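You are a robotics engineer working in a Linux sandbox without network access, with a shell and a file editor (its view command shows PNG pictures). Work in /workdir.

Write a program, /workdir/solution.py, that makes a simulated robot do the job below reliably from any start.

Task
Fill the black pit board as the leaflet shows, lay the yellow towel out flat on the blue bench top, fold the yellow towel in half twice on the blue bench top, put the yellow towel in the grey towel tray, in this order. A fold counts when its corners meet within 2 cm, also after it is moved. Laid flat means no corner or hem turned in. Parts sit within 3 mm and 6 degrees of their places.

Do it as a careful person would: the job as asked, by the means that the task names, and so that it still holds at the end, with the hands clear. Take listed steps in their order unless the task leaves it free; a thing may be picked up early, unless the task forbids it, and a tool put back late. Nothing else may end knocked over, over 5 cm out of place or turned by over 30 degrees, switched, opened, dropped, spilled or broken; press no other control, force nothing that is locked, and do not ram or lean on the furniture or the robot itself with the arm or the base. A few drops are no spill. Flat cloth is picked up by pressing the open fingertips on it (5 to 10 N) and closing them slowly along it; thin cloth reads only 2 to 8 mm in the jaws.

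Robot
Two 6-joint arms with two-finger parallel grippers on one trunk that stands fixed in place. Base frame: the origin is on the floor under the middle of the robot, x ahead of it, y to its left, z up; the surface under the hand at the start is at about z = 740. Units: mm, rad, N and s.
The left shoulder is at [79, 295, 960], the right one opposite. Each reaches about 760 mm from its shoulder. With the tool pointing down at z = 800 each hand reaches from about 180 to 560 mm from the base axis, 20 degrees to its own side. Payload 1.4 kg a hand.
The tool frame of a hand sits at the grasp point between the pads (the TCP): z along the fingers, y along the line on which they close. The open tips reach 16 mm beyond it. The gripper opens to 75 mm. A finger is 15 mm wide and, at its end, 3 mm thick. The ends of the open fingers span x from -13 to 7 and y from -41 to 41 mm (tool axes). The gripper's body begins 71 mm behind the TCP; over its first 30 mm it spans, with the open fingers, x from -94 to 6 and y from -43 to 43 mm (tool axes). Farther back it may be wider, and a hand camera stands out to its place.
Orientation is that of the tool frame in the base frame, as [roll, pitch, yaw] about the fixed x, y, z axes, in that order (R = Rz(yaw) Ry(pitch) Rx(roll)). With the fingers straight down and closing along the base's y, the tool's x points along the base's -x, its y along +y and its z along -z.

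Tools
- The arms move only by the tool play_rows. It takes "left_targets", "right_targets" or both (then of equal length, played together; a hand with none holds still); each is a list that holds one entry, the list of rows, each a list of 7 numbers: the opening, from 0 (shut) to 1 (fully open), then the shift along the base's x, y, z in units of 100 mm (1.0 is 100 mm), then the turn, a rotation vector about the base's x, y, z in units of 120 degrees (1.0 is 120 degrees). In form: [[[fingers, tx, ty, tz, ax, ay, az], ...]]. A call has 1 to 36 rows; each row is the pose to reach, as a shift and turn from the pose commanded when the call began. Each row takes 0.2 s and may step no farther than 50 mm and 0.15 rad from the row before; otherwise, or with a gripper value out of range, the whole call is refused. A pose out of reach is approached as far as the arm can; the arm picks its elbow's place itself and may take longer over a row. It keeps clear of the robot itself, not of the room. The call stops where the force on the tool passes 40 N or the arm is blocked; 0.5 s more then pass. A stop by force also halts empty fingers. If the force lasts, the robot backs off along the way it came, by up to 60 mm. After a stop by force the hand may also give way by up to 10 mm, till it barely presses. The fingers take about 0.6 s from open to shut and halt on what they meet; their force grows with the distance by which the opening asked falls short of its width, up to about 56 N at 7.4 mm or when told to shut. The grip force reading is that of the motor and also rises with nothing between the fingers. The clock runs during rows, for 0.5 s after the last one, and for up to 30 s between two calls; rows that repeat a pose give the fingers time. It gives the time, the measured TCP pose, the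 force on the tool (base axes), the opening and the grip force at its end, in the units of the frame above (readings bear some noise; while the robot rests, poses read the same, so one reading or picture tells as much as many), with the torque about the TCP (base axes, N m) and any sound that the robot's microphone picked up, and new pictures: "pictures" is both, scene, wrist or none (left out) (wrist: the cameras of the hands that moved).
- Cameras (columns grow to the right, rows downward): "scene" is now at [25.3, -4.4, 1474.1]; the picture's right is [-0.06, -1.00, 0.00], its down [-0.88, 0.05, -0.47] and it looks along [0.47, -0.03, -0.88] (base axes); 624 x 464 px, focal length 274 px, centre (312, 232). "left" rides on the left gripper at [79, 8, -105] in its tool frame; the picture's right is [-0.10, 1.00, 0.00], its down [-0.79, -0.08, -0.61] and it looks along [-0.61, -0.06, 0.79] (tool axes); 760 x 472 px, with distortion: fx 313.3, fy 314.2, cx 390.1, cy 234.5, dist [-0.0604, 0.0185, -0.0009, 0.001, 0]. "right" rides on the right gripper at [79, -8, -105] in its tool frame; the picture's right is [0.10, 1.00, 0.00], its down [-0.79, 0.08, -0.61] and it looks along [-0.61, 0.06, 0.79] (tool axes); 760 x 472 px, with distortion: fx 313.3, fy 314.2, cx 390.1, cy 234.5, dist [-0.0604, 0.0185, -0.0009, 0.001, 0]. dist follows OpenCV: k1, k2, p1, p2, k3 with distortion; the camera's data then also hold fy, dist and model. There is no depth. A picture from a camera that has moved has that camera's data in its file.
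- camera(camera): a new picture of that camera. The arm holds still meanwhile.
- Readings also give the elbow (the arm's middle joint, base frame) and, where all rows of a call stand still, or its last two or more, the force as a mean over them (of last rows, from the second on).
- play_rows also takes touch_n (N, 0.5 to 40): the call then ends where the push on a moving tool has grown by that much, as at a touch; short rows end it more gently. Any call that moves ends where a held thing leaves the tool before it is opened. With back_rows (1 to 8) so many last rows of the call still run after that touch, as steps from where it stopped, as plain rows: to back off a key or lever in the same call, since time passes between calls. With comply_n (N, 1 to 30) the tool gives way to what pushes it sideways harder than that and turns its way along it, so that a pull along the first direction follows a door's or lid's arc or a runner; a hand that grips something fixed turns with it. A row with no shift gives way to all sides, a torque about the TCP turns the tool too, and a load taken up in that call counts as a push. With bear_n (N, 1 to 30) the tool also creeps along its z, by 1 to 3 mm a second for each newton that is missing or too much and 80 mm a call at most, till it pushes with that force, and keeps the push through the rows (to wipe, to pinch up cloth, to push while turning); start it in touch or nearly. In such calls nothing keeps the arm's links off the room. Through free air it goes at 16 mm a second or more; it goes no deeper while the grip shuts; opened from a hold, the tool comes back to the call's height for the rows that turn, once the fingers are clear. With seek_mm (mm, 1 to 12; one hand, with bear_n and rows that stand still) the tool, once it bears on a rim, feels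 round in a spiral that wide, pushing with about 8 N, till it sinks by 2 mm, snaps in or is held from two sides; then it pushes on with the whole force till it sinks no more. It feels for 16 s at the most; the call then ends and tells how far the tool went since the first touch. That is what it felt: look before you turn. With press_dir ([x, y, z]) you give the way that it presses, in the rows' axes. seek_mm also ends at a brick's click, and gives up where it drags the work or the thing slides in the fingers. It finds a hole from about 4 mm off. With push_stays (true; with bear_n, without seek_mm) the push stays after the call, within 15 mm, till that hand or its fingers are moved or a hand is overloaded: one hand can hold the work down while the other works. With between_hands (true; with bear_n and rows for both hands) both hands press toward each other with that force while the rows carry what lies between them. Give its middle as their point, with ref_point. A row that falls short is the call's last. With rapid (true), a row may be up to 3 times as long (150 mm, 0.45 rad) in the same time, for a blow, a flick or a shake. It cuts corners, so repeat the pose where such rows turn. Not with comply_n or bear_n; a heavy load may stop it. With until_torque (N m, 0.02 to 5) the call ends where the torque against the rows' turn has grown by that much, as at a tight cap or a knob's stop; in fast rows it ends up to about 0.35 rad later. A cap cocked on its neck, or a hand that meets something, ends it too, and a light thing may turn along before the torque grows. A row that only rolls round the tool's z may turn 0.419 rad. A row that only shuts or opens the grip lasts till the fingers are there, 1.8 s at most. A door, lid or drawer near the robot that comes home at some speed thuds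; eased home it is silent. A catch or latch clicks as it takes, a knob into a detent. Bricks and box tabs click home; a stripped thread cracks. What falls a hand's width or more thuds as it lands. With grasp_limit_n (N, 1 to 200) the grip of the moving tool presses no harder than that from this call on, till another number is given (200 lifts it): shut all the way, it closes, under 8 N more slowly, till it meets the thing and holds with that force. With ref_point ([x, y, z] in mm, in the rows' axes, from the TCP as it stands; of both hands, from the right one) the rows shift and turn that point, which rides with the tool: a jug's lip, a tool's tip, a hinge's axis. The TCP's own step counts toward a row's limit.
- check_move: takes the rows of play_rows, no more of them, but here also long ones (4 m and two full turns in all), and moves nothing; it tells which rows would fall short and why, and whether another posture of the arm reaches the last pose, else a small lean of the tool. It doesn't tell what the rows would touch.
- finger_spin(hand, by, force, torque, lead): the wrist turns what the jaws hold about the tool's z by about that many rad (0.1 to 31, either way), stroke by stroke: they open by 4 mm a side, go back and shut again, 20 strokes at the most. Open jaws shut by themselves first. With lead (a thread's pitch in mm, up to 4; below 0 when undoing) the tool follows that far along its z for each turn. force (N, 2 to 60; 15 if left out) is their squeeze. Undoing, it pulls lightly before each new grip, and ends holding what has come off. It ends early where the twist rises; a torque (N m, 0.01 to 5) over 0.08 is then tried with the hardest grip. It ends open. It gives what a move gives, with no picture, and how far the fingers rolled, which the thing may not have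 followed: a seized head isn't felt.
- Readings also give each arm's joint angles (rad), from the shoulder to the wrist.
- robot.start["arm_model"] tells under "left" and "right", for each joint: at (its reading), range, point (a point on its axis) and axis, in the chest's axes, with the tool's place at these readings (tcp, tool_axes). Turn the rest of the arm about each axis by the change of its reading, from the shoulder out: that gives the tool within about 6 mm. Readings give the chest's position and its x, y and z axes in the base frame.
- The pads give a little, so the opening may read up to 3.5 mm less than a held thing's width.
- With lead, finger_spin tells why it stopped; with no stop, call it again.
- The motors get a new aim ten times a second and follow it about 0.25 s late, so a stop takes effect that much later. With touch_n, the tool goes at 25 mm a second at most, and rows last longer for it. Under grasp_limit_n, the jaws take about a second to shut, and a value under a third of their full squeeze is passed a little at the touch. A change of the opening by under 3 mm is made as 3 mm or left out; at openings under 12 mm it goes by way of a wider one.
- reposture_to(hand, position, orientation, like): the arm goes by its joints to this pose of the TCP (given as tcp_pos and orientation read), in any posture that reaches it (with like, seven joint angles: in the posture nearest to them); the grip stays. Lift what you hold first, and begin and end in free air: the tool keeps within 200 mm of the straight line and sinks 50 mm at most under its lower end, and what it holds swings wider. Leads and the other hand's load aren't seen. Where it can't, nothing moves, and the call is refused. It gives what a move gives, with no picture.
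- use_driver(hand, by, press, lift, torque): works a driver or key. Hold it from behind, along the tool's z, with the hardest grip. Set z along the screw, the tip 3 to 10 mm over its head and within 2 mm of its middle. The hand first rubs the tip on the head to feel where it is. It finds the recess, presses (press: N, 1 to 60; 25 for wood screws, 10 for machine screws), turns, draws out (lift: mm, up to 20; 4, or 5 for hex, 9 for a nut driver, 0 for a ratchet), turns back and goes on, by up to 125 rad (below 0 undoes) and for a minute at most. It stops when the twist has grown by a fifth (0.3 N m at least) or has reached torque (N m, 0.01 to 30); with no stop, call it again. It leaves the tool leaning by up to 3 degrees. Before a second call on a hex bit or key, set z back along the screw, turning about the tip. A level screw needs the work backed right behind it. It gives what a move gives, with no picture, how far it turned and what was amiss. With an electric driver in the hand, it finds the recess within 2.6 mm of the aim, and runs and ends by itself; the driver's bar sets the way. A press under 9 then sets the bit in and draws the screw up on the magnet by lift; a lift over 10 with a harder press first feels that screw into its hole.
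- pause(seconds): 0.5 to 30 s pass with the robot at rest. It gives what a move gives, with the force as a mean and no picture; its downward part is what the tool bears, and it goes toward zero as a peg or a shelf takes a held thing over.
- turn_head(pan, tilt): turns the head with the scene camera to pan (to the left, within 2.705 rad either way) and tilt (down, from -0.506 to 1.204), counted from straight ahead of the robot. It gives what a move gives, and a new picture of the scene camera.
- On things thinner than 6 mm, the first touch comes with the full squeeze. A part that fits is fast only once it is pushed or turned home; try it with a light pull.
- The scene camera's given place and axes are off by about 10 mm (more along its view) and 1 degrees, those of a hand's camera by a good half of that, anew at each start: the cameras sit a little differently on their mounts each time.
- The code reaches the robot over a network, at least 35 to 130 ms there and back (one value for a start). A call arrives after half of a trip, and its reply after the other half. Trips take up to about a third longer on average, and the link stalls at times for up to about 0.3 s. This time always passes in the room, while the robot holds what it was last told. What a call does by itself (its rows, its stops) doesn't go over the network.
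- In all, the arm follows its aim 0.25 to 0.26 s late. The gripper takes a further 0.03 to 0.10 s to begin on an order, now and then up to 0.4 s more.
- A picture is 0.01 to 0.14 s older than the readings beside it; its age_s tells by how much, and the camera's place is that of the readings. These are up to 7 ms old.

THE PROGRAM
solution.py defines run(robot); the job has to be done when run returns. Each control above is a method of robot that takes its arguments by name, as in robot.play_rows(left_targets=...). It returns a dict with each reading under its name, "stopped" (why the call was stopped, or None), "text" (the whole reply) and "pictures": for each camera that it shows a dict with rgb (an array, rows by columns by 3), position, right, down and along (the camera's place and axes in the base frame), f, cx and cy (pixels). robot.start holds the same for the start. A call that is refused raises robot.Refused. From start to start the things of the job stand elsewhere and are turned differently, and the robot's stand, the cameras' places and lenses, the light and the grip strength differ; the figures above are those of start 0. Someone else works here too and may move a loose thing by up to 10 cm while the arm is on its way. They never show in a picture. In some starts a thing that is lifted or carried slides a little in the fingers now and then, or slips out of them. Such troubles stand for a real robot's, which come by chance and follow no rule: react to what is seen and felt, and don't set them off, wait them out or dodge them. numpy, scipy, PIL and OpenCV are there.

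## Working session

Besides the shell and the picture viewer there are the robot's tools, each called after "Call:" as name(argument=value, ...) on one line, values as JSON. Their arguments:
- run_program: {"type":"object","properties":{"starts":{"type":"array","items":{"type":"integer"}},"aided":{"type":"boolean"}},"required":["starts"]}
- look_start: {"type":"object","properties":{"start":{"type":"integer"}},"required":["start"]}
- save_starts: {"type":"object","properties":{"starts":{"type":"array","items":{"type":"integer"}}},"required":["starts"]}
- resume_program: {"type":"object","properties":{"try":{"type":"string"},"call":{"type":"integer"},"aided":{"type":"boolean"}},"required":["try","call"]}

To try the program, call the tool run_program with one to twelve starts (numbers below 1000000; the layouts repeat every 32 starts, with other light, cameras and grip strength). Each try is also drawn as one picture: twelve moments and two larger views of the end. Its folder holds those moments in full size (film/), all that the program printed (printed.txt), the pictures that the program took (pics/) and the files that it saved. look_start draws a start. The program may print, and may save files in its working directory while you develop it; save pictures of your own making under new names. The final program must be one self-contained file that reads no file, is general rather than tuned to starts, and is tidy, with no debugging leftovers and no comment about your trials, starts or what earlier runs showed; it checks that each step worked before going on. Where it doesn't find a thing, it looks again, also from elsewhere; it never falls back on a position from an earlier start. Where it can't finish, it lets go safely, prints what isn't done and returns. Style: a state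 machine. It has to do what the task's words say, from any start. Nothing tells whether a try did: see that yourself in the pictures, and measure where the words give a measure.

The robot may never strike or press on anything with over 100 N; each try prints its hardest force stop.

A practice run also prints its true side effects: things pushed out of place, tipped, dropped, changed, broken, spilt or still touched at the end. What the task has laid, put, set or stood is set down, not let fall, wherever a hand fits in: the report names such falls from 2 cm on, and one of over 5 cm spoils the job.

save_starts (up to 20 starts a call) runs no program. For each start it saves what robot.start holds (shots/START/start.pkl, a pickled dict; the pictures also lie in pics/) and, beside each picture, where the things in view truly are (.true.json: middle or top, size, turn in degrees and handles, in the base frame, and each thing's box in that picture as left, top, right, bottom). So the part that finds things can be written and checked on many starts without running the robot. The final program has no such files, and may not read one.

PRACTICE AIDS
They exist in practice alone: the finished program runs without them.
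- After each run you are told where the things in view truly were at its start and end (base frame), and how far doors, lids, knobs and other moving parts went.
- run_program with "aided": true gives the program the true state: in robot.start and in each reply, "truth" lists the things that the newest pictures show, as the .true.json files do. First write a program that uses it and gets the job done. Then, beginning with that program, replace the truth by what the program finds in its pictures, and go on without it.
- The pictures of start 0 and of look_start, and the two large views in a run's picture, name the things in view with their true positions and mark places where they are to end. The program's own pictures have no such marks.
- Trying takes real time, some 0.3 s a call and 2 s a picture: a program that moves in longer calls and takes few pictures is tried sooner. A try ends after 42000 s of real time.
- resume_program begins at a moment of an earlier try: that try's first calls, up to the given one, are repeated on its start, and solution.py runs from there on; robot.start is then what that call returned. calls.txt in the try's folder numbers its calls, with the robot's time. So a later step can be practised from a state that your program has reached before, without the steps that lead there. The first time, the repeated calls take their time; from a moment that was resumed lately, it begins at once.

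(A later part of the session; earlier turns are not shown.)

```bash
cd /workdir; cat src/60_moving.py src/50_arms.py
```

```text
# ---------------------------------------------------------------- getting about without touching

SIGHT_LINE = unit([-0.33, 0.0, 0.94])
ARMS_APART = 22


def strain(arm, T):
    """How awkward a pose is for the arm; infinite where it cannot be held."""
    leeway, elbow = arm.leeway(T), arm.angles_at(T)[2]
    return math.inf if leeway < 0.04 or elbow < 0.6 else max(0, 0.3 - leeway) * 5 + max(0, 1.1 - elbow) * 4


def crowding(clearance, least=3.0):
    return math.inf if clearance < least else max(0, 12 - clearance) / 4


def least_costly(choices, surcharge):
    """The best of some (cost, ...) choices, or None; the surcharge is only reckoned for those that can win."""
    best = (math.inf,)
    for choice in sorted(choices, key=lambda choice: choice[0]):
        if choice[0] >= best[0]:
            break
        best = min(best, (choice[0] + surcharge(choice), *choice[1:]), key=lambda choice: choice[0])
    return best if best[0] < math.inf else None


def shortest_way(hand, poses, is_clear):
    """The poses along the shortest clear route from the first pose to the second, by way of the others."""
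    angles = [angles_for(hand, T) * JOINT_WEIGHTS for T in poses]
    lengths, legs = cdist(angles, angles) + 0.05, {}
    while True:
        before = shortest_path(lengths, indices=0, return_predecessors=True)[1]
        if before[1] < 0:
            return None
        route = [1]
        while route[0] != 0:
            route.insert(0, before[route[0]])
        for leg in zip(route, route[1:]):
            if leg not in legs:
                legs[leg] = sweep(hand, poses[leg[0]], poses[leg[1]])
                if not all(is_clear(T) for T in legs[leg]):
                    lengths[leg] = 0
                    break
        else:
            return [T for leg in zip(route, route[1:]) for T in legs[leg]]


def aside(hand):
    """Where an arm waits while the other works."""
    return tool([330, 290 if hand == "left" else -380, 1040], 0, rad(30))


class Mover:
    """Chooses poses and ways for the arms that keep clear of the scene and of each other."""

    def __init__(self, rig, scene):
        self.rig, self.scene, self.arms = rig, scene, rig.arms

    def other(self, arm):
        return self.arms[OTHER[arm.hand]]

    def room(self, arm, *but, other=True):
        """A function that gives the arm's clearance at a pose; with low, the fingers may be down at the bench."""
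        things = self.scene.obstacles(arm.held, self.other(arm).held, *but)
        mate = self.other(arm).balls(self.other(arm).T) if other else None

        def clearance(T, width=None, low=False, loaded=True):
            balls = arm.balls(T, width, loaded)
            heights = (balls[:, 2] - balls[:, 3])[balls[:, 3] > (15 if low else -1)] - BENCH
            most = min(75.0, heights.min())
            if T[0, 3] < 350:
                read = arm.reading_at(T)
                most = gap(arm.balls(read, width, False), [(PLATFORM, pose())], min(most, 4 * elbow_room(arm.hand, read)))
            return gap(balls, things, min(most, gap_between(balls, mate) - ARMS_APART) if other else most)

        return clearance

    def way(self, arm, goal, margin, but=()):
        """The shortest clear way through a few raised poses; a tight start or end is left as fast as can be."""
        clearance, start = self.room(arm, *but), arm.true(arm.aim)
        ends = [(T, clearance(T)) for T in (start, goal)]
        vias = [shifted(T, [-0.2 * rise, 0, rise]) for T in (start, goal) for rise in (30, 70, 130, 210)]
        vias += [shifted(start, UP * 50), start @ pose([0, 0, -50])]
        halfway = sweep(arm.hand, start, goal, 2)[0]
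        vias += [shifted(halfway, [dx, 0, rise]) for dx in (-70, 0, 70) for rise in (40, 110, 200)]
        vias += [aside(arm.hand), tool([380, 180 * SIDE[arm.hand], 1000], 0, rad(20))]
        poses = [start, goal] + [T for T in vias if arm.leeway(T) > 0.02]
        for grace in (0, 50):

            def is_clear(T):
                gone = [max(0, norm(offset(E, T) * [1, 1, 1, 100, 100, 100]) - grace) for E, _ in ends]
                return clearance(T) > min(margin, *(left - 1 - grace / 20 + d / 5 for (_, left), d in zip(ends, gone)))

            way = shortest_way(arm.hand, poses, is_clear)
            if way:
                return way
        raise Trouble("there is no clear way for the arm")

    def travel(self, arm, goal, margin=25, but=(), rest=1, alone=True):
        """Go to a pose by a clear way; when the arm works alone, the other makes room for it."""
        other = self.other(arm)
        if alone and not other.held and gap_between(arm.balls(goal), other.balls(other.T)) < 60 + ARMS_APART:
            self.step_aside(other)
        if self.rig.play({arm: self.way(arm, goal, margin, but)}, 0.75 if arm.held else 1.0, rest, trust=0.5):
            raise Trouble("the arm was stopped on its way")

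    def step_aside(self, arm):
        if norm(arm.T[:3, 3] - aside(arm.hand)[:3, 3]) > 40:
            if self.rig.play({arm: self.way(arm, aside(arm.hand), 25)}, trust=0.5):
                raise Trouble("the arm was stopped on its way")

    def park(self):
        """Raise both arms out of the head's sight."""
        ways = {arm: self.way(arm, parked(hand), 25) for hand, arm in self.arms.items()}
        count = max(len(way) for way in ways.values())
        ways = {arm: [pose_along([arm.T] + way, s) for s in np.linspace(0, len(way), count + 1)[1:]] for arm, way in ways.items()}
        if self.rig.play(ways, trust=0.5):
            raise Trouble("the arms were stopped on their way up")

    def viewpoints(self, arm, target, distances, leans=(-20, 0, 15, 30, 45), margin=30):
        """Poses from which the hand's camera sees a point, the handiest first."""
        clearance, choices = self.room(arm, other=False), []
        for k, distance in enumerate(distances):
            for lean, heading in itertools.product(leans, range(-160, 161, 20)):
                T = tool(target, rad(heading), rad(lean))
                T = shifted(T, -T[:3, :3] @ (arm.mount[:3, 3] + distance * SIGHT_LINE))
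                angles = arm.angles_at(T)
                if angles[2] > 0.85 and arm.leeway(T) > 0.08:
                    choices.append((arm.distance(T) + abs(lean - 15) / 30 + abs(angles[5]) + k, T))
        for _, T in sorted(choices, key=lambda choice: choice[0]):
            eye = apply(T, arm.mount[:3, 3])
            blocked = first_hit(self.scene.things(), eye, unit(target - eye)[None])[0][0] < norm(target - eye) - 60
            if not blocked and clearance(T) > margin:
                yield T

    def look_at(self, arm, target, distances, **options):
        """A picture of a point from the hand's camera, or None where the arm cannot get a view."""
        for T in self.viewpoints(arm, target, distances, **options):
            self.travel(arm, T)
            return self.rig.hand_view(arm)
        return None

    def refit_board(self, view, spread=(6, 6, 5, 1.2, 1.2, 1.2), reach=30):
        """The board's outline in a hand's picture, starting from where it was last seen."""
        board, view = self.scene.board, view.among(self.scene.things(self.scene.board, *self.scene.seated()))
        solids = board.solids + [moved(s, part.seat) for part in self.scene.seated() for s in part.solids]
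        guesses = [board.T]
        if reach:
            tries = [board.T @ pose([0, 0, z], rz(rad(a))) for a, z in ((0, 0), (-4, 0), (4, 0), (0, 14), (0, -14))]
            guesses = [T for _, T in slide(view, solids, tries, reach, BENCH_BLUE)[:1]]
        fits = [Fit([view], solids, T, spread, board.T, (10, 6, 4, 3, 2), BENCH_BLUE) for T in guesses]
        return fits[0] if fits and fits[0].share > 0.6 and fits[0].count > 50 else None

    def find_board(self, first):
        """Find the board again from farther off; gives the view that shows it."""
        board = self.scene.board
        for arm, distances in ((first, (340, 400, 280)), (self.other(first), (400, 480, 560))):
            view = self.look_at(arm, board.middle(), distances, margin=50)
            fit = view and self.refit_board(view, (40, 40, 8, 2, 2, 10), 60)
            if view and not fit:
                fit = self.scene.find(view, board, board.spot()[0], least=0.5)
            if fit:
                board.T = fit.T
                return view
        raise Trouble("the board is not to be seen")


# ---------------------------------------------------------------- calibration


def find_mount(rig, arm):
    """Where the hand's camera really sits, from the outline of the fingers in its picture."""
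    view = rig.hand_view(arm)
    view.T, view.things = CAMERA_MOUNT[arm.hand], []
    solids = [moved(s, pose([0, side * arm.width / 2, 0])) for side in (1, -1) for s in FINGERS[side]] + PALM
    guesses = [pose(-view.T[:3, 2] * d) for d in range(-30, 36, 5)]
    guess = pose(slide(view, solids, guesses, 50, ANY_BACKDROP)[0][1][:3, 3])
    fit = Fit([view], solids, guess, [8, 8, 10, 0.3, 0.3, 0.3], pose(), (12, 8, 5, 3, 2), ANY_BACKDROP)
    if fit.share < 0.6:
        raise Trouble("the fingers are unclear in the hand's picture")
    arm.mount = inv(fit.T) @ view.T


def board_sightings(mover, arm, count=6):
    """See the board from poses that differ widely; (reading, board in the tool frame, weights) for each."""
    board = mover.scene.board
    poses = list(mover.viewpoints(arm, board.middle(), (290, 350, 420, 500, 580, 660), range(0, 76, 15), 60))
    angles = np.array([angles_for(arm.hand, T) for T in poses]) * [1.5, 1.5, 1, 1, 1, 0.5]
    nearness = np.array([np.clip(1.5 - norm(T[:3, 3] - board.middle()) / 500, 0.2, 1) for T in poses])
    chosen = [0]
    while len(chosen) < min(count + 3, len(poses)):
        chosen.append((cdist(angles, angles[chosen]).min(1) * nearness).argmax())
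    planned, spare, sightings = chosen[:count], chosen[count:], []
    while planned:
        k = min(planned, key=lambda k: arm.distance(poses[k]))
        planned.remove(k)
        mover.travel(arm, poses[k], margin=60, rest=2)
        fit = mover.refit_board(mover.rig.hand_view(arm), (40, 40, 40, 6, 6, 6), 90)
        if fit and fit.count > 100:
            weights = np.linalg.cholesky(inv(fit.cov / 4 + np.diag([0.3] * 3 + [0.001] * 3) ** 2)).T
            sightings.append((arm.read, inv(arm.T) @ fit.T, weights))
        elif spare:
            planned.append(spare.pop(0))
    if len(sightings) < 2:
        raise Trouble("the board was not seen well enough to calibrate the arm")
    return sightings


def calibrate(arm, sightings, board):
    """Find the joint offsets, the sag and the shift of an arm that make its sightings agree with the head's."""

    def residuals(x):
        arm.offsets, arm.sag, arm.shift = rad(2.5) * x[:6], rad(0.3) + rad(0.12) * x[6:9], [12, 9, 4] * x[9:12]
        twist, misses = pose(R=rotm(rad(0.25) * x[12:])), [x]
        for read, relative, weights in sightings:
            miss = weights @ offset(arm.true(read) @ twist @ relative, board.T)
            misses.append(miss / (1 + miss @ miss / 60) ** 0.25)
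        return np.concatenate(misses)

    x = least_squares(residuals, np.zeros(15), max_nfev=25).x
    misses = residuals(x)[len(x) :]
    if np.median(abs(misses)) > 3:
        raise Trouble(f"the sightings of the {arm.hand} hand do not agree")
    arm.mount = pose(R=rotm(rad(0.25) * x[12:])) @ arm.mount
    return misses
# ---------------------------------------------------------------- the arms and their motion

FULL_OPENING = 75.0
JOINT_WEIGHTS = np.array([3.0, 3.0, 2.5, 1.5, 1.0, 0.8])


def finger_points():
    """Points on the left finger's skin, with its pad at y = 0."""
    points = []
    for z in (16, 10, 3, -5, -14, -24, -35, -46, -58, -70):
        edge, thin = (np.interp(-z, (-16, 2.4, 27, 55), v) for v in ((-5.5, -21, -43, -58), (2, 4.2, 10, 20)))
        thick = np.interp(-z, (-16, 12, 48), (3, 7, 22))
        shares = np.linspace(0, 1, 2 + int((8 - edge) / 14))
        points += [[edge + s * (8 - edge), thin + s * (thick - thin), z, 0] for s in shares]
        points += [[edge, 0, z, 0], [8, 0, z, 0]]
    return np.array(points, float)


FINGER_BALLS = finger_points()
HAND_BALLS = np.array(
    [[x, y, -87, 21] for x in (-78, -44, -10) for y in (-27, 0, 27)]
    + [[-44, 0, -125, 47], [-44, 0, -166, 50], [25, 0, -115, 16], [55, 0, -115, 16], [87, 0, -115, 22]],
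    float,
)


def hand_balls(width):
    finger = FINGER_BALLS + [0, width / 2, 0, 0]
    return np.vstack([finger, finger * [1, -1, 1, 1], HAND_BALLS])


def placed(T, balls):
    """Balls, given as rows of x, y, z and radius, moved by T."""
    return np.c_[apply(T, balls[:, :3]), balls[:, 3]]


def gap(balls, things, most=80.0):
    """The least distance between some balls and (solids, pose) pairs."""
    for solids, T in things:
        local = (balls[:, :3] - T[:3, 3]) @ T[:3, :3]
        low, high = (local - balls[:, 3:]).min(0), (local + balls[:, 3:]).max(0)
        for solid in solids:
            if np.maximum(low - solid.high, solid.low - high).max() < most:
                outside = (local @ solid.planes[:, :3].T + solid.planes[:, 3]).max(1)
                most = min(most, (outside - balls[:, 3]).min())
    return most


def gap_between(balls, others):
    return (cdist(balls[:, :3], others[:, :3]) - balls[:, 3:] - others[:, 3]).min()


def elbow_room(hand, T):
    """How far a hand stays from its own shoulder and upper arm."""
    base, elbow = (F[:3, 3] for F in frames(hand, angles_for(hand, T))[:2])
    upper_arm = np.c_[np.linspace(base, elbow, 7), np.full(7, 48)]
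    column = np.c_[np.linspace(shoulder(hand), shoulder(hand) - UP * 90, 4), np.full(4, 62)]
    return gap_between(placed(T, HAND_BALLS), np.vstack([upper_arm, column]))


def between(A, B, share):
    turn = rotm(share * rotvec(B[:3, :3] @ A[:3, :3].T))
    return pose(A[:3, 3] + share * (B[:3, 3] - A[:3, 3]), turn @ A[:3, :3])


def strides(A, B):
    """How many rows at full speed lie between two poses."""
    d = offset(A, B)
    return max(norm(d[:3]) / 45, norm(d[3:]) / 0.135)


def line(A, B, steps=8):
    return [between(A, B, share) for share in np.linspace(0, 1, steps + 1)[1:]]


class Arm:
    """What an arm reads and was told, how its true pose differs from that, and what it holds."""

    def __init__(self, hand, reply):
        self.hand = hand
        self.offsets, self.sag, self.shift = np.zeros(6), np.full(3, rad(0.3)), np.zeros(3)
        self.mount = CAMERA_MOUNT[hand]
        self.opening, self.held, self.hold = FULL_OPENING, None, None
        self.note(reply)
        self.aim = self.read

    def note(self, reply):
        turn = Rotation.from_euler("xyz", reply[self.hand + "_orientation"]).as_matrix()
        self.read = pose(reply[self.hand + "_tcp_pos"], turn)
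        self.angles = angles_for(self.hand, self.read)
        self.width = reply[self.hand + "_gripper_width"]
        self.force = np.array(reply[self.hand + "_ft_force"])

    def slack(self, angles):
        """How far the true joint angles lie from the ones that are read."""
        return self.offsets + np.r_[0, self.sag * weight_torques(angles), 0, 0]

    def true(self, read):
        angles = angles_for(self.hand, read)
        return shifted(frames(self.hand, angles + self.slack(angles))[-1], self.shift)

    def angles_at(self, T):
        """The joint angles that are read at a true pose."""
        angles = angles_for(self.hand, shifted(T, -self.shift))
        return angles - self.slack(angles - self.slack(angles))

    def reading_at(self, T):
        return frames(self.hand, self.angles_at(T))[-1]

    @property
    def T(self):
        return self.true(self.read)

    def leeway(self, T):
        """How far the joints are from their limits at a true pose (rad)."""
        angles = self.angles_at(T)
        return min((angles - LOWEST).min(), (HIGHEST - angles).min())

    def distance(self, T):
        """How far the joints have to turn to get to a pose."""
        return norm((self.angles_at(T) - self.angles) * JOINT_WEIGHTS)

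    def balls(self, T, width=None, loaded=True):
        """Balls that cover the arm, and what it holds, at a true pose."""
        parts = [hand_balls(max(self.width, self.opening) if width is None else width)]
        if loaded and self.held is not None:
            parts.append(placed(self.hold, self.held.balls))
        base, elbow, wrist = (F[:3, 3] for F in frames(self.hand, angles_for(self.hand, T))[:3])
        links = [[*(elbow + s * (wrist - elbow)), 55] for s in (0, 0.25, 0.5, 0.75, 1)] + [[*(base + elbow) / 2, 55]]
        return np.vstack([placed(T, np.vstack(parts)), links])


class Rig:
    """Plays paths of true tool poses on the robot and takes its pictures."""

    def __init__(self, robot):
        self.robot = robot
        self.arms = {hand: Arm(hand, robot.start) for hand in SIDE}
        self.head_error = np.eye(4)

    def call(self, control, **arguments):
        try:
            reply = getattr(self.robot, control)(**arguments)
        except self.robot.Refused as refusal:
            raise Trouble(f"the robot refused a move: {refusal}")
        for arm in self.arms.values():
            if arm.hand + "_tcp_pos" in reply:
                arm.note(reply)
        return reply

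    def play(self, paths, speed=1.0, rest=0, trust=0.0, **options):
        """Follow paths of equal length in step; tells whether the robot stopped short.

        With trust 1 the rows count from where the arms were read, which takes out their lag.
        """
        nodes = {}
        if any(arm.leeway(T) < -0.15 for arm in paths for T in paths[arm]):
            raise Trouble("a pose is out of reach")
        for arm, path in paths.items():
            arm.aim = between(arm.aim, arm.read, trust)
            nodes[arm] = [arm.aim] + [arm.reading_at(T) for T in path]
        lengths = np.max([[strides(A, B) for A, B in zip(n, n[1:])] for n in nodes.values()], axis=0)
        run = np.r_[0, np.cumsum(lengths + 1e-6)]
        count = max(1, math.ceil(run[-1] / speed - 0.01))
        marks = np.linspace(0, 1, count + 1)[1:]
        if count > 2:
            marks = np.cumsum(np.r_[0.5, np.ones(count - 1), 0.5]) / count
        places = np.interp(np.r_[marks, np.ones(rest)] * run[-1], run, np.arange(len(run)))
        rows = {arm: [pose_along(n, place) for place in places] for arm, n in nodes.items()}
        for first in range(0, len(places), 36):
            if self.send({arm: r[first : first + 36] for arm, r in rows.items()}, **options):
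                return True
        return False

    def send(self, rows, openings=None, **options):
        for arm, poses in rows.items():
            widths = openings[arm] if openings else [arm.opening] * len(poses)
            options[arm.hand + "_targets"] = [[as_row(arm.aim, T, w) for T, w in zip(poses, widths)]]
        reply = self.call("play_rows", pictures="none", **options)
        stopped = reply["stopped"] or "out of reach" in reply["text"]
        for arm, poses in rows.items():
            arm.aim = arm.read if stopped else poses[-1]
        return stopped

    def straight(self, goals, speed=1.0, **options):
        return self.play({arm: line(arm.true(arm.aim), T) for arm, T in goals.items()}, speed, **options)

    def settle(self, goals, within=1.0, tries=3, speed=0.5):
        """Go straight to nearby poses and correct the lag of the soft joints."""
        for _ in range(tries):
            if all(norm(offset(arm.T, T) * [1, 1, 1, 60, 60, 60]) < within for arm, T in goals.items()):
                return
            if self.play({arm: line(arm.T, T) for arm, T in goals.items()}, speed, trust=1.0):
                raise Trouble("the arm met something")

    def grip(self, openings, rows=1, **options):
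        """Set the jaws, in so many even steps."""
        steps = {arm: np.linspace(arm.opening, width, rows + 1)[1:] for arm, width in openings.items()}
        for arm, width in openings.items():
            arm.opening = width
        return self.send({arm: [arm.aim] * rows for arm in openings}, steps, **options)

    def press(self, arms, force, rows, **options):
        """Creep down till the hands bear with a force; the aims are unknown until they lift again."""
        return self.send({arm: [arm.aim] * rows for arm in arms}, bear_n=force, press_dir=[0, 0, -1], **options)

    def ease_off(self, arm):
        """Take the load off a hand that presses, till it begins to rise."""
        height = arm.T[2, 3]
        for _ in range(6):
            if arm.T[2, 3] < height + 1:
                self.send({arm: [shifted(arm.aim, UP * 8)]})
        arm.aim = arm.read

    def lift(self, arms, height):
        """Raise hands that press on something, and take the aims from where they come to rest."""
        starts = {arm: arm.true(arm.aim) for arm in arms}
        stopped = self.play({arm: [within_reach(arm, T, shifted(T, UP * height))] for arm, T in starts.items()}, 0.4)
        for arm in arms:
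            arm.aim = arm.read
        return stopped

    def hand_view(self, arm):
        picture = self.call("camera", camera=arm.hand)["pictures"][arm.hand]
        return View(picture, arm.T @ arm.mount, gripper(arm.T, arm.width))

    def head_view(self):
        picture = self.call("camera", camera="scene")["pictures"]["scene"]
        axes = Rotation.from_matrix(np.array([picture["right"], picture["down"], picture["along"]]).T).as_matrix()
        return View(picture, pose(picture["position"], axes) @ self.head_error)


def within_reach(arm, start, goal):
    """The last pose on the straight line to a goal that the arm can take."""
    return [start, *itertools.takewhile(lambda T: arm.leeway(T) > -0.02, line(start, goal))][-1]


def pose_along(nodes, place):
    k = min(int(place), len(nodes) - 2)
    return between(nodes[k], nodes[k + 1], place - k)


def as_row(start, T, width):
    turn = rotvec(T[:3, :3] @ start[:3, :3].T) / rad(120)
    return [float(v) for v in (min(1, max(0, width / FULL_OPENING)), *(T[:3, 3] - start[:3, 3]) / 100, *turn)]


def sweep(hand, A, B, steps=None):
    """The poses on the way from A to B when all joints turn evenly."""
    a, b = angles_for(hand, A), angles_for(hand, B)
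    steps = steps or max(2, math.ceil(abs(b - a) @ [16, 16, 12, 7, 5, 4]))
    return [frames(hand, a + share * (b - a))[-1] for share in np.linspace(0, 1, steps + 1)[1:]]


def parked(hand):
    """A pose in which the arm hides nothing of the bench from the head."""
    return tool([280, 300 * SIDE[hand], 1300], 0, rad(90))
```

```bash
cd /workdir; cat src/75_strokes.py src/80_towel.py
```

```text
# ---------------------------------------------------------------- strokes: pinching the cloth and carrying it

PINCH_LEANS = (-30, -15, 0, 15, 25, 35, 42)
CARRY_STYLES = np.array(list(itertools.product(range(-60, 61, 12), (*PINCH_LEANS, 52, 65), range(-45, 46, 15))))
WITHDRAWAL = pose([0, 0, -45])
EMPTY = 1.0  # jaws that read less than this hold nothing

Stop = collections.namedtuple("Stop", "point heading roll", defaults=(0.0,))
Route = collections.namedtuple("Route", "cost paths")


class Manner(typing.NamedTuple):
    """How to make a stroke. Between its first two stops the jaws close on the bench. Angles are in degrees."""

    openings: tuple  # at these two stops
    rolls: tuple  # likewise
    lean: float
    bite: tuple  # the least and the most that the jaws may read with the right layers between them
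    release: float  # the opening for letting go
    twist: float = 0  # how far the hand may turn off its heading once it holds; with none, it also keeps its lean


def tips_at(point, heading, lean, roll=0.0):
    """The tool pose that has the foremost edge of the fingertips at a point."""
    turn = rz(heading) @ rx(roll) @ ry(math.pi - lean)
    return pose(point, turn) @ pose([-6.5 * np.clip(lean / rad(15), -0.85, 1), 0, -16.2])


def tips_of(arm):
    return apply(arm.T, [0, 0, 16.2])


def scoop(edge, outward, manner):
    """The first two stops for taking an edge: one finger pins the cloth, the other sweeps it up from outside."""

    def half_span(opening, roll):
        return opening / 2 * (UP * math.sin(roll) - outward * math.cos(roll))

    jaws = list(zip(manner.openings, np.radians(manner.rolls)))
    pin = edge + 8 * outward + UP + 2 * half_span(*jaws[0])
    return [Stop(pin - half_span(opening, roll), bearing(outward) - math.pi / 2, -roll) for opening, roll in jaws]


def cheapest(routes):
    return min(filter(None, routes), key=lambda route: route[0], default=None)


def part_of(paths, first, last=None):
    return {arm: path[first:last] for arm, path in paths.items()}


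class Ground:
    """A map of how far each spot of the bench top lies from things, from the edges and from the head's blind zone."""

    CELL, LOW = 3.0, np.array([100.0, -900.0])

    def __init__(self, scene, things):
        x, y = np.mgrid[0:300, 0:600] * self.CELL + self.LOW[:, None, None]
        low, high = scene.bounds()
        free = ((x > max(low[0] - 6, 180)) & (x < high[0]) & (y > low[1]) & (y < high[1])).astype(np.uint8)
        for solids, T in things:
            cells = self.cells(apply(T, np.vstack([solid.points for solid in solids])))
            cv2.fillConvexPoly(free, cv2.convexHull(cells[:, ::-1].astype(np.int32)), 0)
        self.map = self.CELL * (cv2.distanceTransform(free, cv2.DIST_L2, 5) - cv2.distanceTransform(1 - free, cv2.DIST_L2, 5))

    def cells(self, points):
        return np.clip(((points[..., :2] - self.LOW) / self.CELL).round().astype(int), 0, [299, 599])

    def room(self, middles, turn, length, width):
        """The least clearance round rectangles whose length lies along a direction."""
        share = np.linspace(-0.5, 0.5, 16)
        rim = np.array([(s * length, e * width, 0) for a in share for b in (-0.5, 0.5) for s, e in ((a, b), (b, a))])
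        cells = self.cells(np.asarray(middles)[..., None, :] + rim @ rz(turn).T)
        return self.map[cells[..., 0], cells[..., 1]].min(-1)


class Stroker:
    """Finds hand poses for the stops of a stroke, and makes the stroke."""

    def __init__(self, mover):
        self.mover, self.rig, self.scene, self.arms = mover, mover.rig, mover.scene, mover.arms
        self.pinching = {}

    def route(self, arm, stops, manner, mate=None, but=()):
        """The cheapest Route of an arm through some stops, clear of the other arm's balls at each; or None."""
        clearance = self.mover.room(arm, self.scene.heap, *but, other=False)

        def pose_at(k, style):
            point, heading, roll = stops[k]
            roll = roll * math.copysign(1, 90 - style[0]) + rad(style[2])
            return tips_at(point, heading + rad(style[0]), rad(style[1]), roll)

        def awkwardness(style, first, last):
            cost = 0.0
            if any(strain(arm, pose_at(k, style)) == math.inf for k in range(first, last + 1)):
                return math.inf
            for k in range(first, last + 1):
                T, width = pose_at(k, style), manner.release if k else manner.openings[0]
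                poses = [T] + [shifted(T, UP * 45)] * (k == 0) + [T @ WITHDRAWAL] * (k == len(stops) - 1)
                apart = gap_between(arm.balls(T, width), mate[k]) - ARMS_APART if mate else math.inf
                room = min(apart, *(clearance(P, width, True) for P in poses))
                cost += (max(strain(arm, P) for P in poses) + crowding(room - 5)) / (3 if k else 1)
            return cost

        def styles_for(side):
            fixed = 2 if manner.twist else len(stops)
            leans = [(0.03 * abs(lean - manner.lean), np.array([side, lean, 0])) for lean in PINCH_LEANS]
            best = least_costly(leans, lambda choice: awkwardness(choice[1], 0, fixed - 1))
            if not best:
                return None
            cost, styles = best[0], [best[1]] * fixed
            options = CARRY_STYLES[abs(CARRY_STYLES[:, 0]) <= manner.twist] + [side, 0, 0]
            for k in range(fixed, len(stops)):
                changes = (norm(options - styles[-1], axis=1) / 70) ** 2
                twists = (norm(options - styles[0], axis=1) / 55) ** 2 * (k / len(stops)) ** 4
                best = least_costly(zip(changes + twists, options), lambda choice: awkwardness(choice[1], k, k))
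                if not best:
                    return None
                cost, styles = cost + best[0], styles + [best[1]]
            return cost, styles

        best = cheapest(map(styles_for, (0, 180)))
        return best and Route(best[0], {arm: [pose_at(k, style) for k, style in enumerate(best[1])]})

    def plan(self, strokes, manner, but=()):
        """The cheapest Route for one or two arms, each with some (cost, stops) to choose from; or None."""
        whole, mate = Route(0.0, {}), None
        for arm, choices in strokes.items():
            best = None
            for cost, stops in sorted(choices, key=lambda choice: choice[0]):
                route = (not best or cost < best.cost) and self.route(arm, stops, manner, mate, but)
                best = cheapest([best, route and Route(cost + route.cost, route.paths)])
            if not best:
                return None
            whole = Route(whole.cost + best.cost, whole.paths | best.paths)
            mate = [arm.balls(T, manner.openings[0]) for T in best.paths[arm]]
        return whole

    def solo(self, choices, manner, but=()):
        """The cheapest Route for either arm alone, or None."""
        return cheapest(self.plan({arm: choices}, manner, but) for arm in self.arms.values())

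    def displacement(self, arm, point, reach=60):
        """How far the towel's rim round a point lies from where the head saw it, by the hand's picture; or None."""
        view, slack, cell = self.rig.hand_view(arm), 10, 2.5
        plan = Plan(view, point - reach, point + reach, BENCH + 4, cell)
        free = unhidden(view, view.things + gripper(self.mover.other(arm).T, self.mover.other(arm).width))
        valid = ((plan.of(free) > 0.5) & plan.seen).astype(np.float32)
        seen = plan.of(yellow(view).astype(np.float32)) > 0.5
        expected = np.zeros(np.array(valid.shape) + 2 * slack, np.float32)
        cells = (self.scene.towel.rim[:, :2] - plan.low) / cell + slack
        cv2.fillPoly(expected, [(cells[:, ::-1] * 16).round().astype(np.int32)], 1, shift=4)
        wrong = cv2.matchTemplate(expected, valid * (1 - 2 * seen).astype(np.float32), cv2.TM_CCORR) + (valid * seen).sum()
        shifts = -cell * (np.moveaxis(np.indices(wrong.shape), 0, 2) - slack)
        k = np.unravel_index((wrong + 0.1 * (shifts**2).sum(2)).argmin(), wrong.shape)
        return np.r_[shifts[k], 0], wrong[k] / (valid.sum() + 100)

    def approach(self, goals, manner):
        """Bring the open fingertips to just over their places, and see that the towel still lies there."""
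        for k, (arm, T) in enumerate(goals.items()):
            arm.opening = manner.openings[0]
            self.mover.travel(arm, shifted(T, UP * 45), margin=18, but=(self.scene.heap,), alone=k == 0)
        for arm, T in goals.items():
            shift, mismatch = self.displacement(arm, T[:3, 3])
            if norm(shift) > 20 or mismatch > 0.25:
                raise Trouble("the towel is not where it was seen")
        for height in (20, 11):
            self.rig.settle({arm: shifted(T, UP * height) for arm, T in goals.items()}, tries=1)

    def sweep_shut(self, paths, manner):
        """Close the jaws on the bench from the first pose of each path to the second, and then shut them."""
        rows = {}
        for arm, (start, end, *_) in paths.items():
            lag = arm.true(arm.aim)[:3, 3] - start[:3, 3]
            rows[arm] = [arm.reading_at(shifted(T, lag)) for T in line(start, end, 7)]
            arm.opening = manner.openings[1]
        widths = np.linspace(*manner.openings, 8)[1:]
        self.rig.send(rows, {arm: widths for arm in paths}, bear_n=5, press_dir=[0, 0, -1])
        self.rig.grip({arm: 0 for arm in paths}, bear_n=5, press_dir=[0, 0, -1])

    def pinch(self, route, manner):
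        """Take the towel at the start of a Route and raise it a little; gives the rest of its paths."""
        if not route:
            raise Trouble("the towel is out of reach")
        paths = route.paths
        self.approach({arm: path[0] for arm, path in paths.items()}, manner)
        self.pinching = paths
        self.rig.press(paths, 5, 5)
        self.sweep_shut(paths, manner)
        self.rig.lift(paths, 35)
        if not all(manner.bite[0] < arm.width < manner.bite[1] for arm in paths):
            self.release(manner.openings[0])
            raise Trouble("a pinch has not taken the layers it should")
        return part_of(paths, 2)

    def carry(self, paths, speed=0.4, rest=0):
        """Follow paths in step, by straight lines."""
        lines = {arm: [T for A, B in zip([arm.T] + path, path) for T in line(A, B, 4)] for arm, path in paths.items()}
        if self.rig.play(lines, speed, rest, trust=0.7) or any(arm.width < EMPTY for arm in paths):
            raise Trouble("the towel has slipped or caught on something")

    def lay(self, paths, manner):
        """Carry the cloth to just the place where the paths end, and let it go."""
        self.carry(paths)
        self.rig.settle({arm: path[-1] for arm, path in paths.items()}, tries=1, speed=0.3)
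        self.release(manner.release)

    def stroke(self, route, manner):
        self.lay(self.pinch(route, manner), manner)

    def set_down(self):
        """End a stroke that went wrong: at its end if the cloth has slipped, else back where it began."""
        if self.pinching:
            passed = max(np.argmin([strides(arm.T, T) for T in path]) for arm, path in self.pinching.items())
            way = 1 if any(arm.width < EMPTY for arm in self.pinching) else -1
            paths = {arm: [shifted(T, UP * 10) for T in path[passed::way]] for arm, path in self.pinching.items()}
            try:
                self.rig.play(paths, 0.4, trust=1.0)
            finally:
                self.release(40)

    def release(self, opening):
        """Open the jaws and draw the fingers out of the cloth."""
        arms, self.pinching = self.pinching, {}
        self.rig.grip({arm: opening for arm in arms}, 2)
        paths = {}
        for arm in arms:
            free = within_reach(arm, arm.T, shifted(arm.T @ WITHDRAWAL, UP * 5))
            paths[arm] = line(arm.T, free, 4) + line(free, within_reach(arm, free, shifted(free, UP * 40)), 4)
        self.rig.play(paths, 0.3, trust=1.0)
# ---------------------------------------------------------------- handling the towel

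CORNER = Manner(openings=(44, 8), rolls=(9, 9), lean=22, bite=(EMPTY, 11), release=30, twist=60)
HEM = Manner(openings=(44, 8), rolls=(9, 9), lean=12, bite=(EMPTY, 6.8), release=26)
END = Manner(openings=(44, 8), rolls=(9, 9), lean=25, bite=(5.2, 12), release=26)
STACK = Manner(openings=(56, 16), rolls=(15, 32), lean=15, bite=(6.5, 20), release=34)
WALL = Manner(openings=(36, 36), rolls=(0, 0), lean=10, bite=(0.8, 8), release=24, twist=6)

# Paths of the fingertips on which hanging cloth is laid without tucking under, as (distance, height): the distance
# counts from where the held hem is to lie, towards the rest of the cloth.
SHEET_LAYING = ((365, 298), (312, 272), (222, 200), (112, 95), (50, 32), (28, 14))
FOLD_LAYING = ((-45, 298), (-5, 268), (75, 195), (125, 138), (100, 100), (56, 62), (35, 26), (33, 16))
FOLD_ROLL = -27
STACK_LAYING = ((125, 175), (92, 139), (42, 99), (8, 54), (0, 28))
SQUEEZING = 1.5
USUAL_FACING = rad(-150)
INSET, SIDESTEP = 15, 5

Place = collections.namedtuple("Place", "cost middle turn")


def square(middle, turn, side=SHEET):
    """A square's corners, anticlockwise from the near left one."""
    return middle + side / 2 * np.array([[-1, 1, 0], [-1, -1, 0], [1, -1, 0], [1, 1, 0]]) @ rz(turn).T


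def strip_of(sheet, setback):
    """The corners of the strip that a sheet gives, when its hems come to lie so far behind the near one."""
    left = unit(sheet[0] - sheet[1])
    ahead = np.cross(left, UP)
    hems = (sheet[0] + sheet[1]) / 2 + setback * ahead
    return hems + SHEET / 2 * np.array([left, -left, ahead - left, ahead + left])


def is_flat(towel):
    sides = norm(sides_of(towel.quad()), axis=1)
    return towel.area > 0.955 * SHEET**2 and towel.flaw() < 12 and abs(sides - SHEET).max() < 18


def is_strip(towel):
    sides = norm(sides_of(towel.quad()), axis=1) - np.array([1, 0.5, 1, 0.5]) * SHEET
    return 0.48 < towel.area / SHEET**2 < 0.535 and towel.flaw() < 13 and abs(sides).max() < 16


def is_stack(towel):
    sides = norm(sides_of(towel.quad()), axis=1)
    return 0.23 < towel.area / SHEET**2 < 0.31 and towel.flaw() < 15 and 135 < sides.min() <= sides.max() < 172


def lies_in(tray, towel):
    return (abs(apply(inv(tray.T), towel.rim)[:, :2]) < [122, 117]).all()


class Folder:
    """Plans the two folds and the way into the tray.

    The first fold leaves a strip with its open side towards the robot. The second carries one end of the strip over
    to the other: to the left for the way 1, to the right for -1. The stack is then taken by that open side, where
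    the jaws keep its four layers from shifting.
    """

    def __init__(self, stroker):
        self.stroker, self.scene, self.arms = stroker, stroker.scene, stroker.arms

    def first_fold(self, hem, goal):
        """The Route for letting the sheet hang by the ends of its near hem, and laying it down double up to a goal."""
        left = unit(hem[0] - hem[1])
        ahead, strokes = np.cross(left, UP), {}
        for hand, corner, end in zip(("left", "right"), hem, goal):
            inset = -INSET * SIDE[hand] * left
            stops = scoop(corner + inset, -ahead, HEM)
            points = [stops[1].point + s * ahead + UP * z for s, z in ((30, 110), (40, 220))]
            points += [end + inset + s * ahead + UP * z for s, z in FOLD_LAYING]
            strokes[self.arms[hand]] = [(0, stops + [Stop(point, stops[0].heading, rad(FOLD_ROLL)) for point in points])]
        return self.stroker.plan(strokes, HEM)

    def see_corners(self, towel, guesses):
        """The ends of the towel's near hem, if they lie square and a hem's length apart; else None."""
        ends = [towel and towel.corner(guess, bearing(guesses[0] - guesses[1])) for guess in guesses]
        found = all(end is not None for end in ends) and -20 < norm(ends[0] - ends[1]) - SHEET < 10
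        return np.array(ends) if found else None

    def fold(self, setback, way):
        """Make the first fold. Once its lower half lies, the head sees where the held corners have to go.

        These are set a little aside, to make up for the outer layer's longer way round the second fold.
        """
        stroker, sheet = self.stroker, self.scene.towel.quad()
        hem, goal = self.see_corners(self.scene.towel, sheet[:2]), strip_of(sheet, setback)[:2]
        paths = stroker.pinch(self.first_fold(sheet[:2] if hem is None else hem, goal), HEM)
        for attempt in range(3):
            stroker.carry(part_of(paths, 2 if attempt else 0, 3), 0.6, rest=2)
            stroker.carry(part_of(paths, 3, 6), 0.5)
            lower = self.see_corners(Patch.seen(stroker.rig.head_view(), *self.scene.bounds()), goal)
            if lower is not None:
                left = unit(lower[0] - lower[1])
                shifts = lower - goal + way * SIDESTEP * (left + np.outer([1, -1], np.cross(left, UP)))
                closing = {arm: [shifted(T, d) for T in paths[arm][6:]] for arm, d in zip(paths, shifts)}
                return stroker.lay(closing, HEM)
        raise Trouble("the towel's lower half does not lie straight")

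    def second_fold(self, strip, way):
        """The Route for carrying one end of the strip over onto the other."""
        lead, other = ((strip[1] + strip[2]) / 2, (strip[0] + strip[3]) / 2)[::way]
        along = unit(other - lead)
        stops = scoop(lead, -along, END)
        start, goal = at_height(stops[1].point, BENCH), other - 43 * along + 4 * unit(strip[0] - strip[3])
        for angle in np.radians([35, 70, 110, 145, 180]):
            point = start + (goal - start) * (1 - math.cos(angle)) / 2 + UP * (7 + 100 * math.sin(angle) + 4.5 * angle)
            stops.append(Stop(point, stops[0].heading, min(rad(55), 0.4 * angle)))
        return self.stroker.solo([(0, stops)], END)

    def stowing(self, stack, way):
        """The Route for lifting the stack by its open side, near its corners, and laying it into the tray."""
        corner, nose = stack[:2][::way]
        outward = unit(np.cross(sides_of(stack)[0], UP))
        taking = scoop(corner + 57 * unit(nose - corner), outward, STACK)
        start, choices = at_height(taking[1].point, BENCH), []
        taking += [Stop(start - s * outward + UP * z, taking[0].heading, rad(-42)) for s, z in ((0, 75), (45, 140))]
        middle, turn = self.scene.tray.spot()
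        for quarter, askew, roll in itertools.product((-1, 0, 1), (0, -15, 15), (50, 63, 38)):
            swing = wrap(turn - bearing(outward), math.pi / 2) + quarter * math.pi / 2 + rad(askew)
            goal, heading = middle + rz(swing) @ (start - stack.mean(0)), taking[0].heading + swing
            laying = [Stop(goal - s * rz(swing) @ outward + UP * z, heading, rad(-roll)) for s, z in STACK_LAYING]
            halfway = at_height((taking[-1].point + laying[0].point) / 2, BENCH + 185)
            stops = taking + [Stop(halfway, heading - swing / 2, rad(-roll))] + laying
            choices.append((abs(swing) + abs(askew) / 30 + abs(roll - 50) / 25, stops))
        return self.stroker.solo(choices, STACK)

    def finishing(self, strip, way):
        """What the second fold and the way into the tray cost together."""
        fold, middle = self.second_fold(strip, way), (strip + strip[[1, 0, 3, 2]]) / 2
        kept = np.array([1, 0, 0, 1])[:, None] == (way > 0)
        stow = fold and self.stowing(np.where(kept, strip, middle), way)
        return fold.cost + stow.cost if stow else math.inf

    def scheme(self, sheet):
        """The best (cost, setback, way) for folding a sheet that lies flat, or None."""
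        choices = []
        for setback, way in itertools.product((0, 37, 74, 111, 148), (-1, 1)):
            choices.append((abs(strip_of(sheet, setback)[:2, 0].mean() - 340) / 80 + 0.3 * (way > 0), setback, way))

        def effort(choice):
            strip = strip_of(sheet, choice[1])
            later = self.finishing(strip, choice[2])
            first = later < math.inf and self.first_fold(sheet[:2], strip[:2])
            return (first.cost + later) / 3 if first else math.inf

        return least_costly(choices, effort)


class Spreader:
    """Makes room for the towel and lays it out flat."""

    def __init__(self, folder):
        self.folder, self.stroker, self.scene, self.arms = folder, folder.stroker, folder.scene, folder.arms
        self.mover, self.rig = self.stroker.mover, self.stroker.rig

    def places(self):
        """Places with room for the spread towel, the best first."""
        ground, found, distinct = Ground(self.scene, self.scene.things(self.scene.heap)), [], []
        middles = np.array([[x, y, BENCH] for x in range(375, 520, 10) for y in range(-300, 301, 10)], float)
        for turn in np.radians(range(-30, 31, 10)):
            room = ground.room(middles, turn, SHEET, SHEET)
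            runway = ground.room(middles + 50 * level(turn), turn, SHEET, SHEET)
            costs = abs(middles - [435, 0, BENCH]) @ [0.01, 0.006, 0] + abs(turn) * 2
            costs += np.maximum(0, 35 - room) / 10 + np.maximum(0, 10 - runway) / 40
            found += [Place(cost, middle, turn) for cost, middle in zip(costs[room > 14], middles[room > 14])]
        for place in sorted(found, key=lambda place: place.cost):
            unlike = (norm(place.middle - other.middle) + 100 * abs(place.turn - other.turn) for other in distinct)
            if len(distinct) < 6 and all(difference > 35 for difference in unlike):
                distinct.append(place)
        return distinct

    def choose_place(self):
        """The best place from which the arms can also fold the towel and put it away, or None."""
        best = least_costly(self.places(), lambda place: (self.folder.scheme(square(*place[1:])) or [math.inf])[0] / 2)
        return best and Place(*best)

    def make_room(self):
        """The best place for the spread towel, and the shift by which the tray has to make way for that."""
        tray, choices = self.scene.tray, []
        home, others = tray.T, Ground(self.scene, self.scene.things(tray))
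        try:
            for shift in [np.array([x, y, 0.0]) for x in (0, 30, 60, -60, -120) for y in range(0, -151, -30)]:
                tray.T = shifted(home, shift)
                if not shift.any() or others.room(*tray.spot(), 226, 216) > 0:
                    effort = 2.5 * shift.any() + abs(shift) @ [0.02, 0.008, 0]
                    choices += [(place.cost + effort, shift) for place in self.places()[:1]]
            for _, shift in sorted(choices, key=lambda choice: choice[0]):
                tray.T = home
                if not shift.any() or self.tray_slide(shift):
                    tray.T = shifted(home, shift)
                    place = self.choose_place()
                    if place:
                        return place, shift
        finally:
            tray.T = home
        raise Trouble("there is no room to spread the towel")

    def tray_slide(self, shift):
        """The Route for sliding the tray by one of its walls, or None."""
        (middle, turn), choices = self.scene.tray.spot(), []
        for k, half in enumerate((111.5, 106.5, 111.5, 106.5)):
            outward = turn + k * math.pi / 2
            point = middle + half * level(outward) + UP * 9
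            choices.append((0, [Stop(point + share * shift, outward + math.pi / 2) for share in (0, 0, 0.5, 1)]))
        return self.stroker.solo(choices, WALL, (self.scene.tray,))

    def slide_tray(self, shift):
        """Take the tray by a wall and slide it over the bench."""
        route = self.tray_slide(shift)
        if not route:
            raise Trouble("the tray is out of reach")
        ((arm, path),) = route.paths.items()
        arm.opening = WALL.openings[0]
        self.mover.travel(arm, shifted(path[0], UP * 45), margin=20)
        for height in (22, 6, 0):
            self.rig.settle({arm: shifted(path[0], UP * height)}, tries=1, speed=0.3)
        self.stroker.pinching = route.paths
        self.rig.grip({arm: 0})
        if arm.width > WALL.bite[0]:
            self.rig.straight({arm: shifted(arm.true(arm.aim), shift)}, 0.25, rest=1)
        self.stroker.release(WALL.release)

    def holds(self, k, natural=0):
        """Ways of taking a tip of the rim, as (cost, two stops): squeezed between its hems, or scooped up from a side."""
        tip, inward = self.scene.towel.rim[k], self.scene.towel.inward(k)
        holds = [(SQUEEZING, [Stop(tip + 13 * inward + UP * 2, bearing(inward))] * 2)]
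        for angle in (-45, -22, 0, 22, 45):
            outward = rz(rad(angle)) @ -inward
            stops = scoop(tip + 19 * inward + 14 / math.cos(rad(45 - abs(angle))) * outward, outward, CORNER)
            if self.scene.towel.depth(stops[1].point) > 4:
                holds.append((abs(angle - natural) / 45, stops))
        return holds

    def spreading(self, first, last, hands, place):
        """The Route for taking the ends of a hem with these hands, letting the towel hang and drawing it out."""
        towel, ahead, strokes = self.scene.towel, level(place.turn), {}
        laying = [place.middle + (s - SHEET / 2) * ahead + UP * z for s, z in SHEET_LAYING]
        halfway = at_height((towel.rim[first] + towel.rim[last] + 2 * laying[0]) / 4, BENCH + 230)
        for hand, k, other, sense in zip(hands, (first, last), (last, first), (1, -1)):
            chord, hem = towel.rim[other] - towel.rim[k], bearing(towel.inward(k)) - sense * math.pi / 4
            across = level(place.turn - SIDE[hand] * math.pi / 2)
            swing = wrap(bearing(across) - bearing(chord))
            if abs(swing) > rad(125):
                return None
            spin, strokes[self.arms[hand]] = swing + wrap(bearing(chord) - hem), []
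            for cost, stops in self.holds(k, 45 * sense):
                (point, heading, _), final = stops[1], stops[1].heading + spin
                half, roll = SHEET / 2 - 2 - (point - towel.rim[k]) @ level(hem), level(final + math.pi / 2) @ ahead / 3
                slack = (SHEET - norm(chord)) / 4 + 8
                stops += [Stop(point + UP * 110, heading)]
                stops += [Stop(halfway - (half - slack) * rz(-swing / 2) @ across, final - spin / 2, roll / 2)]
                stops += [Stop(middle - half * across, final, roll) for middle in laying]
                strokes[self.arms[hand]].append((cost + abs(swing) / 2, stops))
        return self.stroker.plan(strokes, CORNER)

    def spread(self, place, facing):
        """Lay the towel out by two corners of a hem; tells whether any were within reach."""
        hems = self.scene.towel.hems(facing)
        for _, a, b in [hem for hem in hems[:4] if hem[0] < hems[0][0] + 1.5]:
            route = cheapest(self.spreading(a, b, hands, place) for hands in itertools.permutations(SIDE))
            if route:
                paths = self.stroker.pinch(route, CORNER)
                self.stroker.carry(part_of(paths, 0, 3), 0.6, rest=2)
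                self.stroker.carry(part_of(paths, 3), 0.5)
                self.stroker.release(CORNER.release)
                return True
        return False

    def drag(self, pulls):
        """Pull the towel in the best of some ways, each given as (cost, index on the rim, point to pull it to)."""
        towel, choices = self.scene.towel, []
        for cost, k, goal in pulls:
            pull = unit(goal - towel.rim[k])
            spin = np.clip(wrap(bearing(-pull) - bearing(towel.inward(k))), -1, 1) * (towel.depth(goal) < 0)
            for extra, stops in self.holds(k):
                start, heading, _ = stops[1]
                points = [start + UP * 45, (start + goal) / 2 + UP * 55, goal - 35 * pull + UP * 22, goal + UP * 14]
                stops += [Stop(point, heading + share * spin) for point, share in zip(points, (0, 0.6, 1, 1))]
                choices.append((cost + extra, stops))
        self.stroker.carry(self.stroker.pinch(self.stroker.solo(choices, CORNER), CORNER), 0.5)
        self.stroker.release(CORNER.release)

    def uncover(self, part, attempt):
        """Turn the towel's rim back from a part; if the part has not been seen, from each side in turn."""
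        towel = self.scene.towel
        if not towel:
            raise Trouble(f"the {part.name} is nowhere to be seen")
        spot = towel.middle + 150 * level(attempt * rad(170)) if part.T is None else part.spot()[0]
        aside = 70 * unit(towel.middle - spot) + UP * 22
        distances = norm(towel.rim - spot, axis=1)
        self.drag([(distances[k] / 12, k, towel.rim[k] + aside) for k in np.argsort(distances)[:80:4]])

    def draw_near(self, place):
        """Pull the towel by a hem's nearer end to the near side of its place."""
        towel = self.scene.towel
        ends = [min(hem[1:], key=lambda k: towel.rim[k, 0]) for hem in towel.hems(USUAL_FACING)[:1]]
        tips = [(norm(towel.rim[k] - place.middle + [150, 0, 0]) / 50 + 8 * (k not in ends), k) for k in towel.tips()]
        goals = [((70 - y) / 80, place.middle + rz(place.turn) @ [-115, y, 0]) for y in (70, 30, -10)]
        self.drag([(cost + surcharge, k, goal) for (cost, k), (surcharge, goal) in itertools.product(tips, goals)])
```

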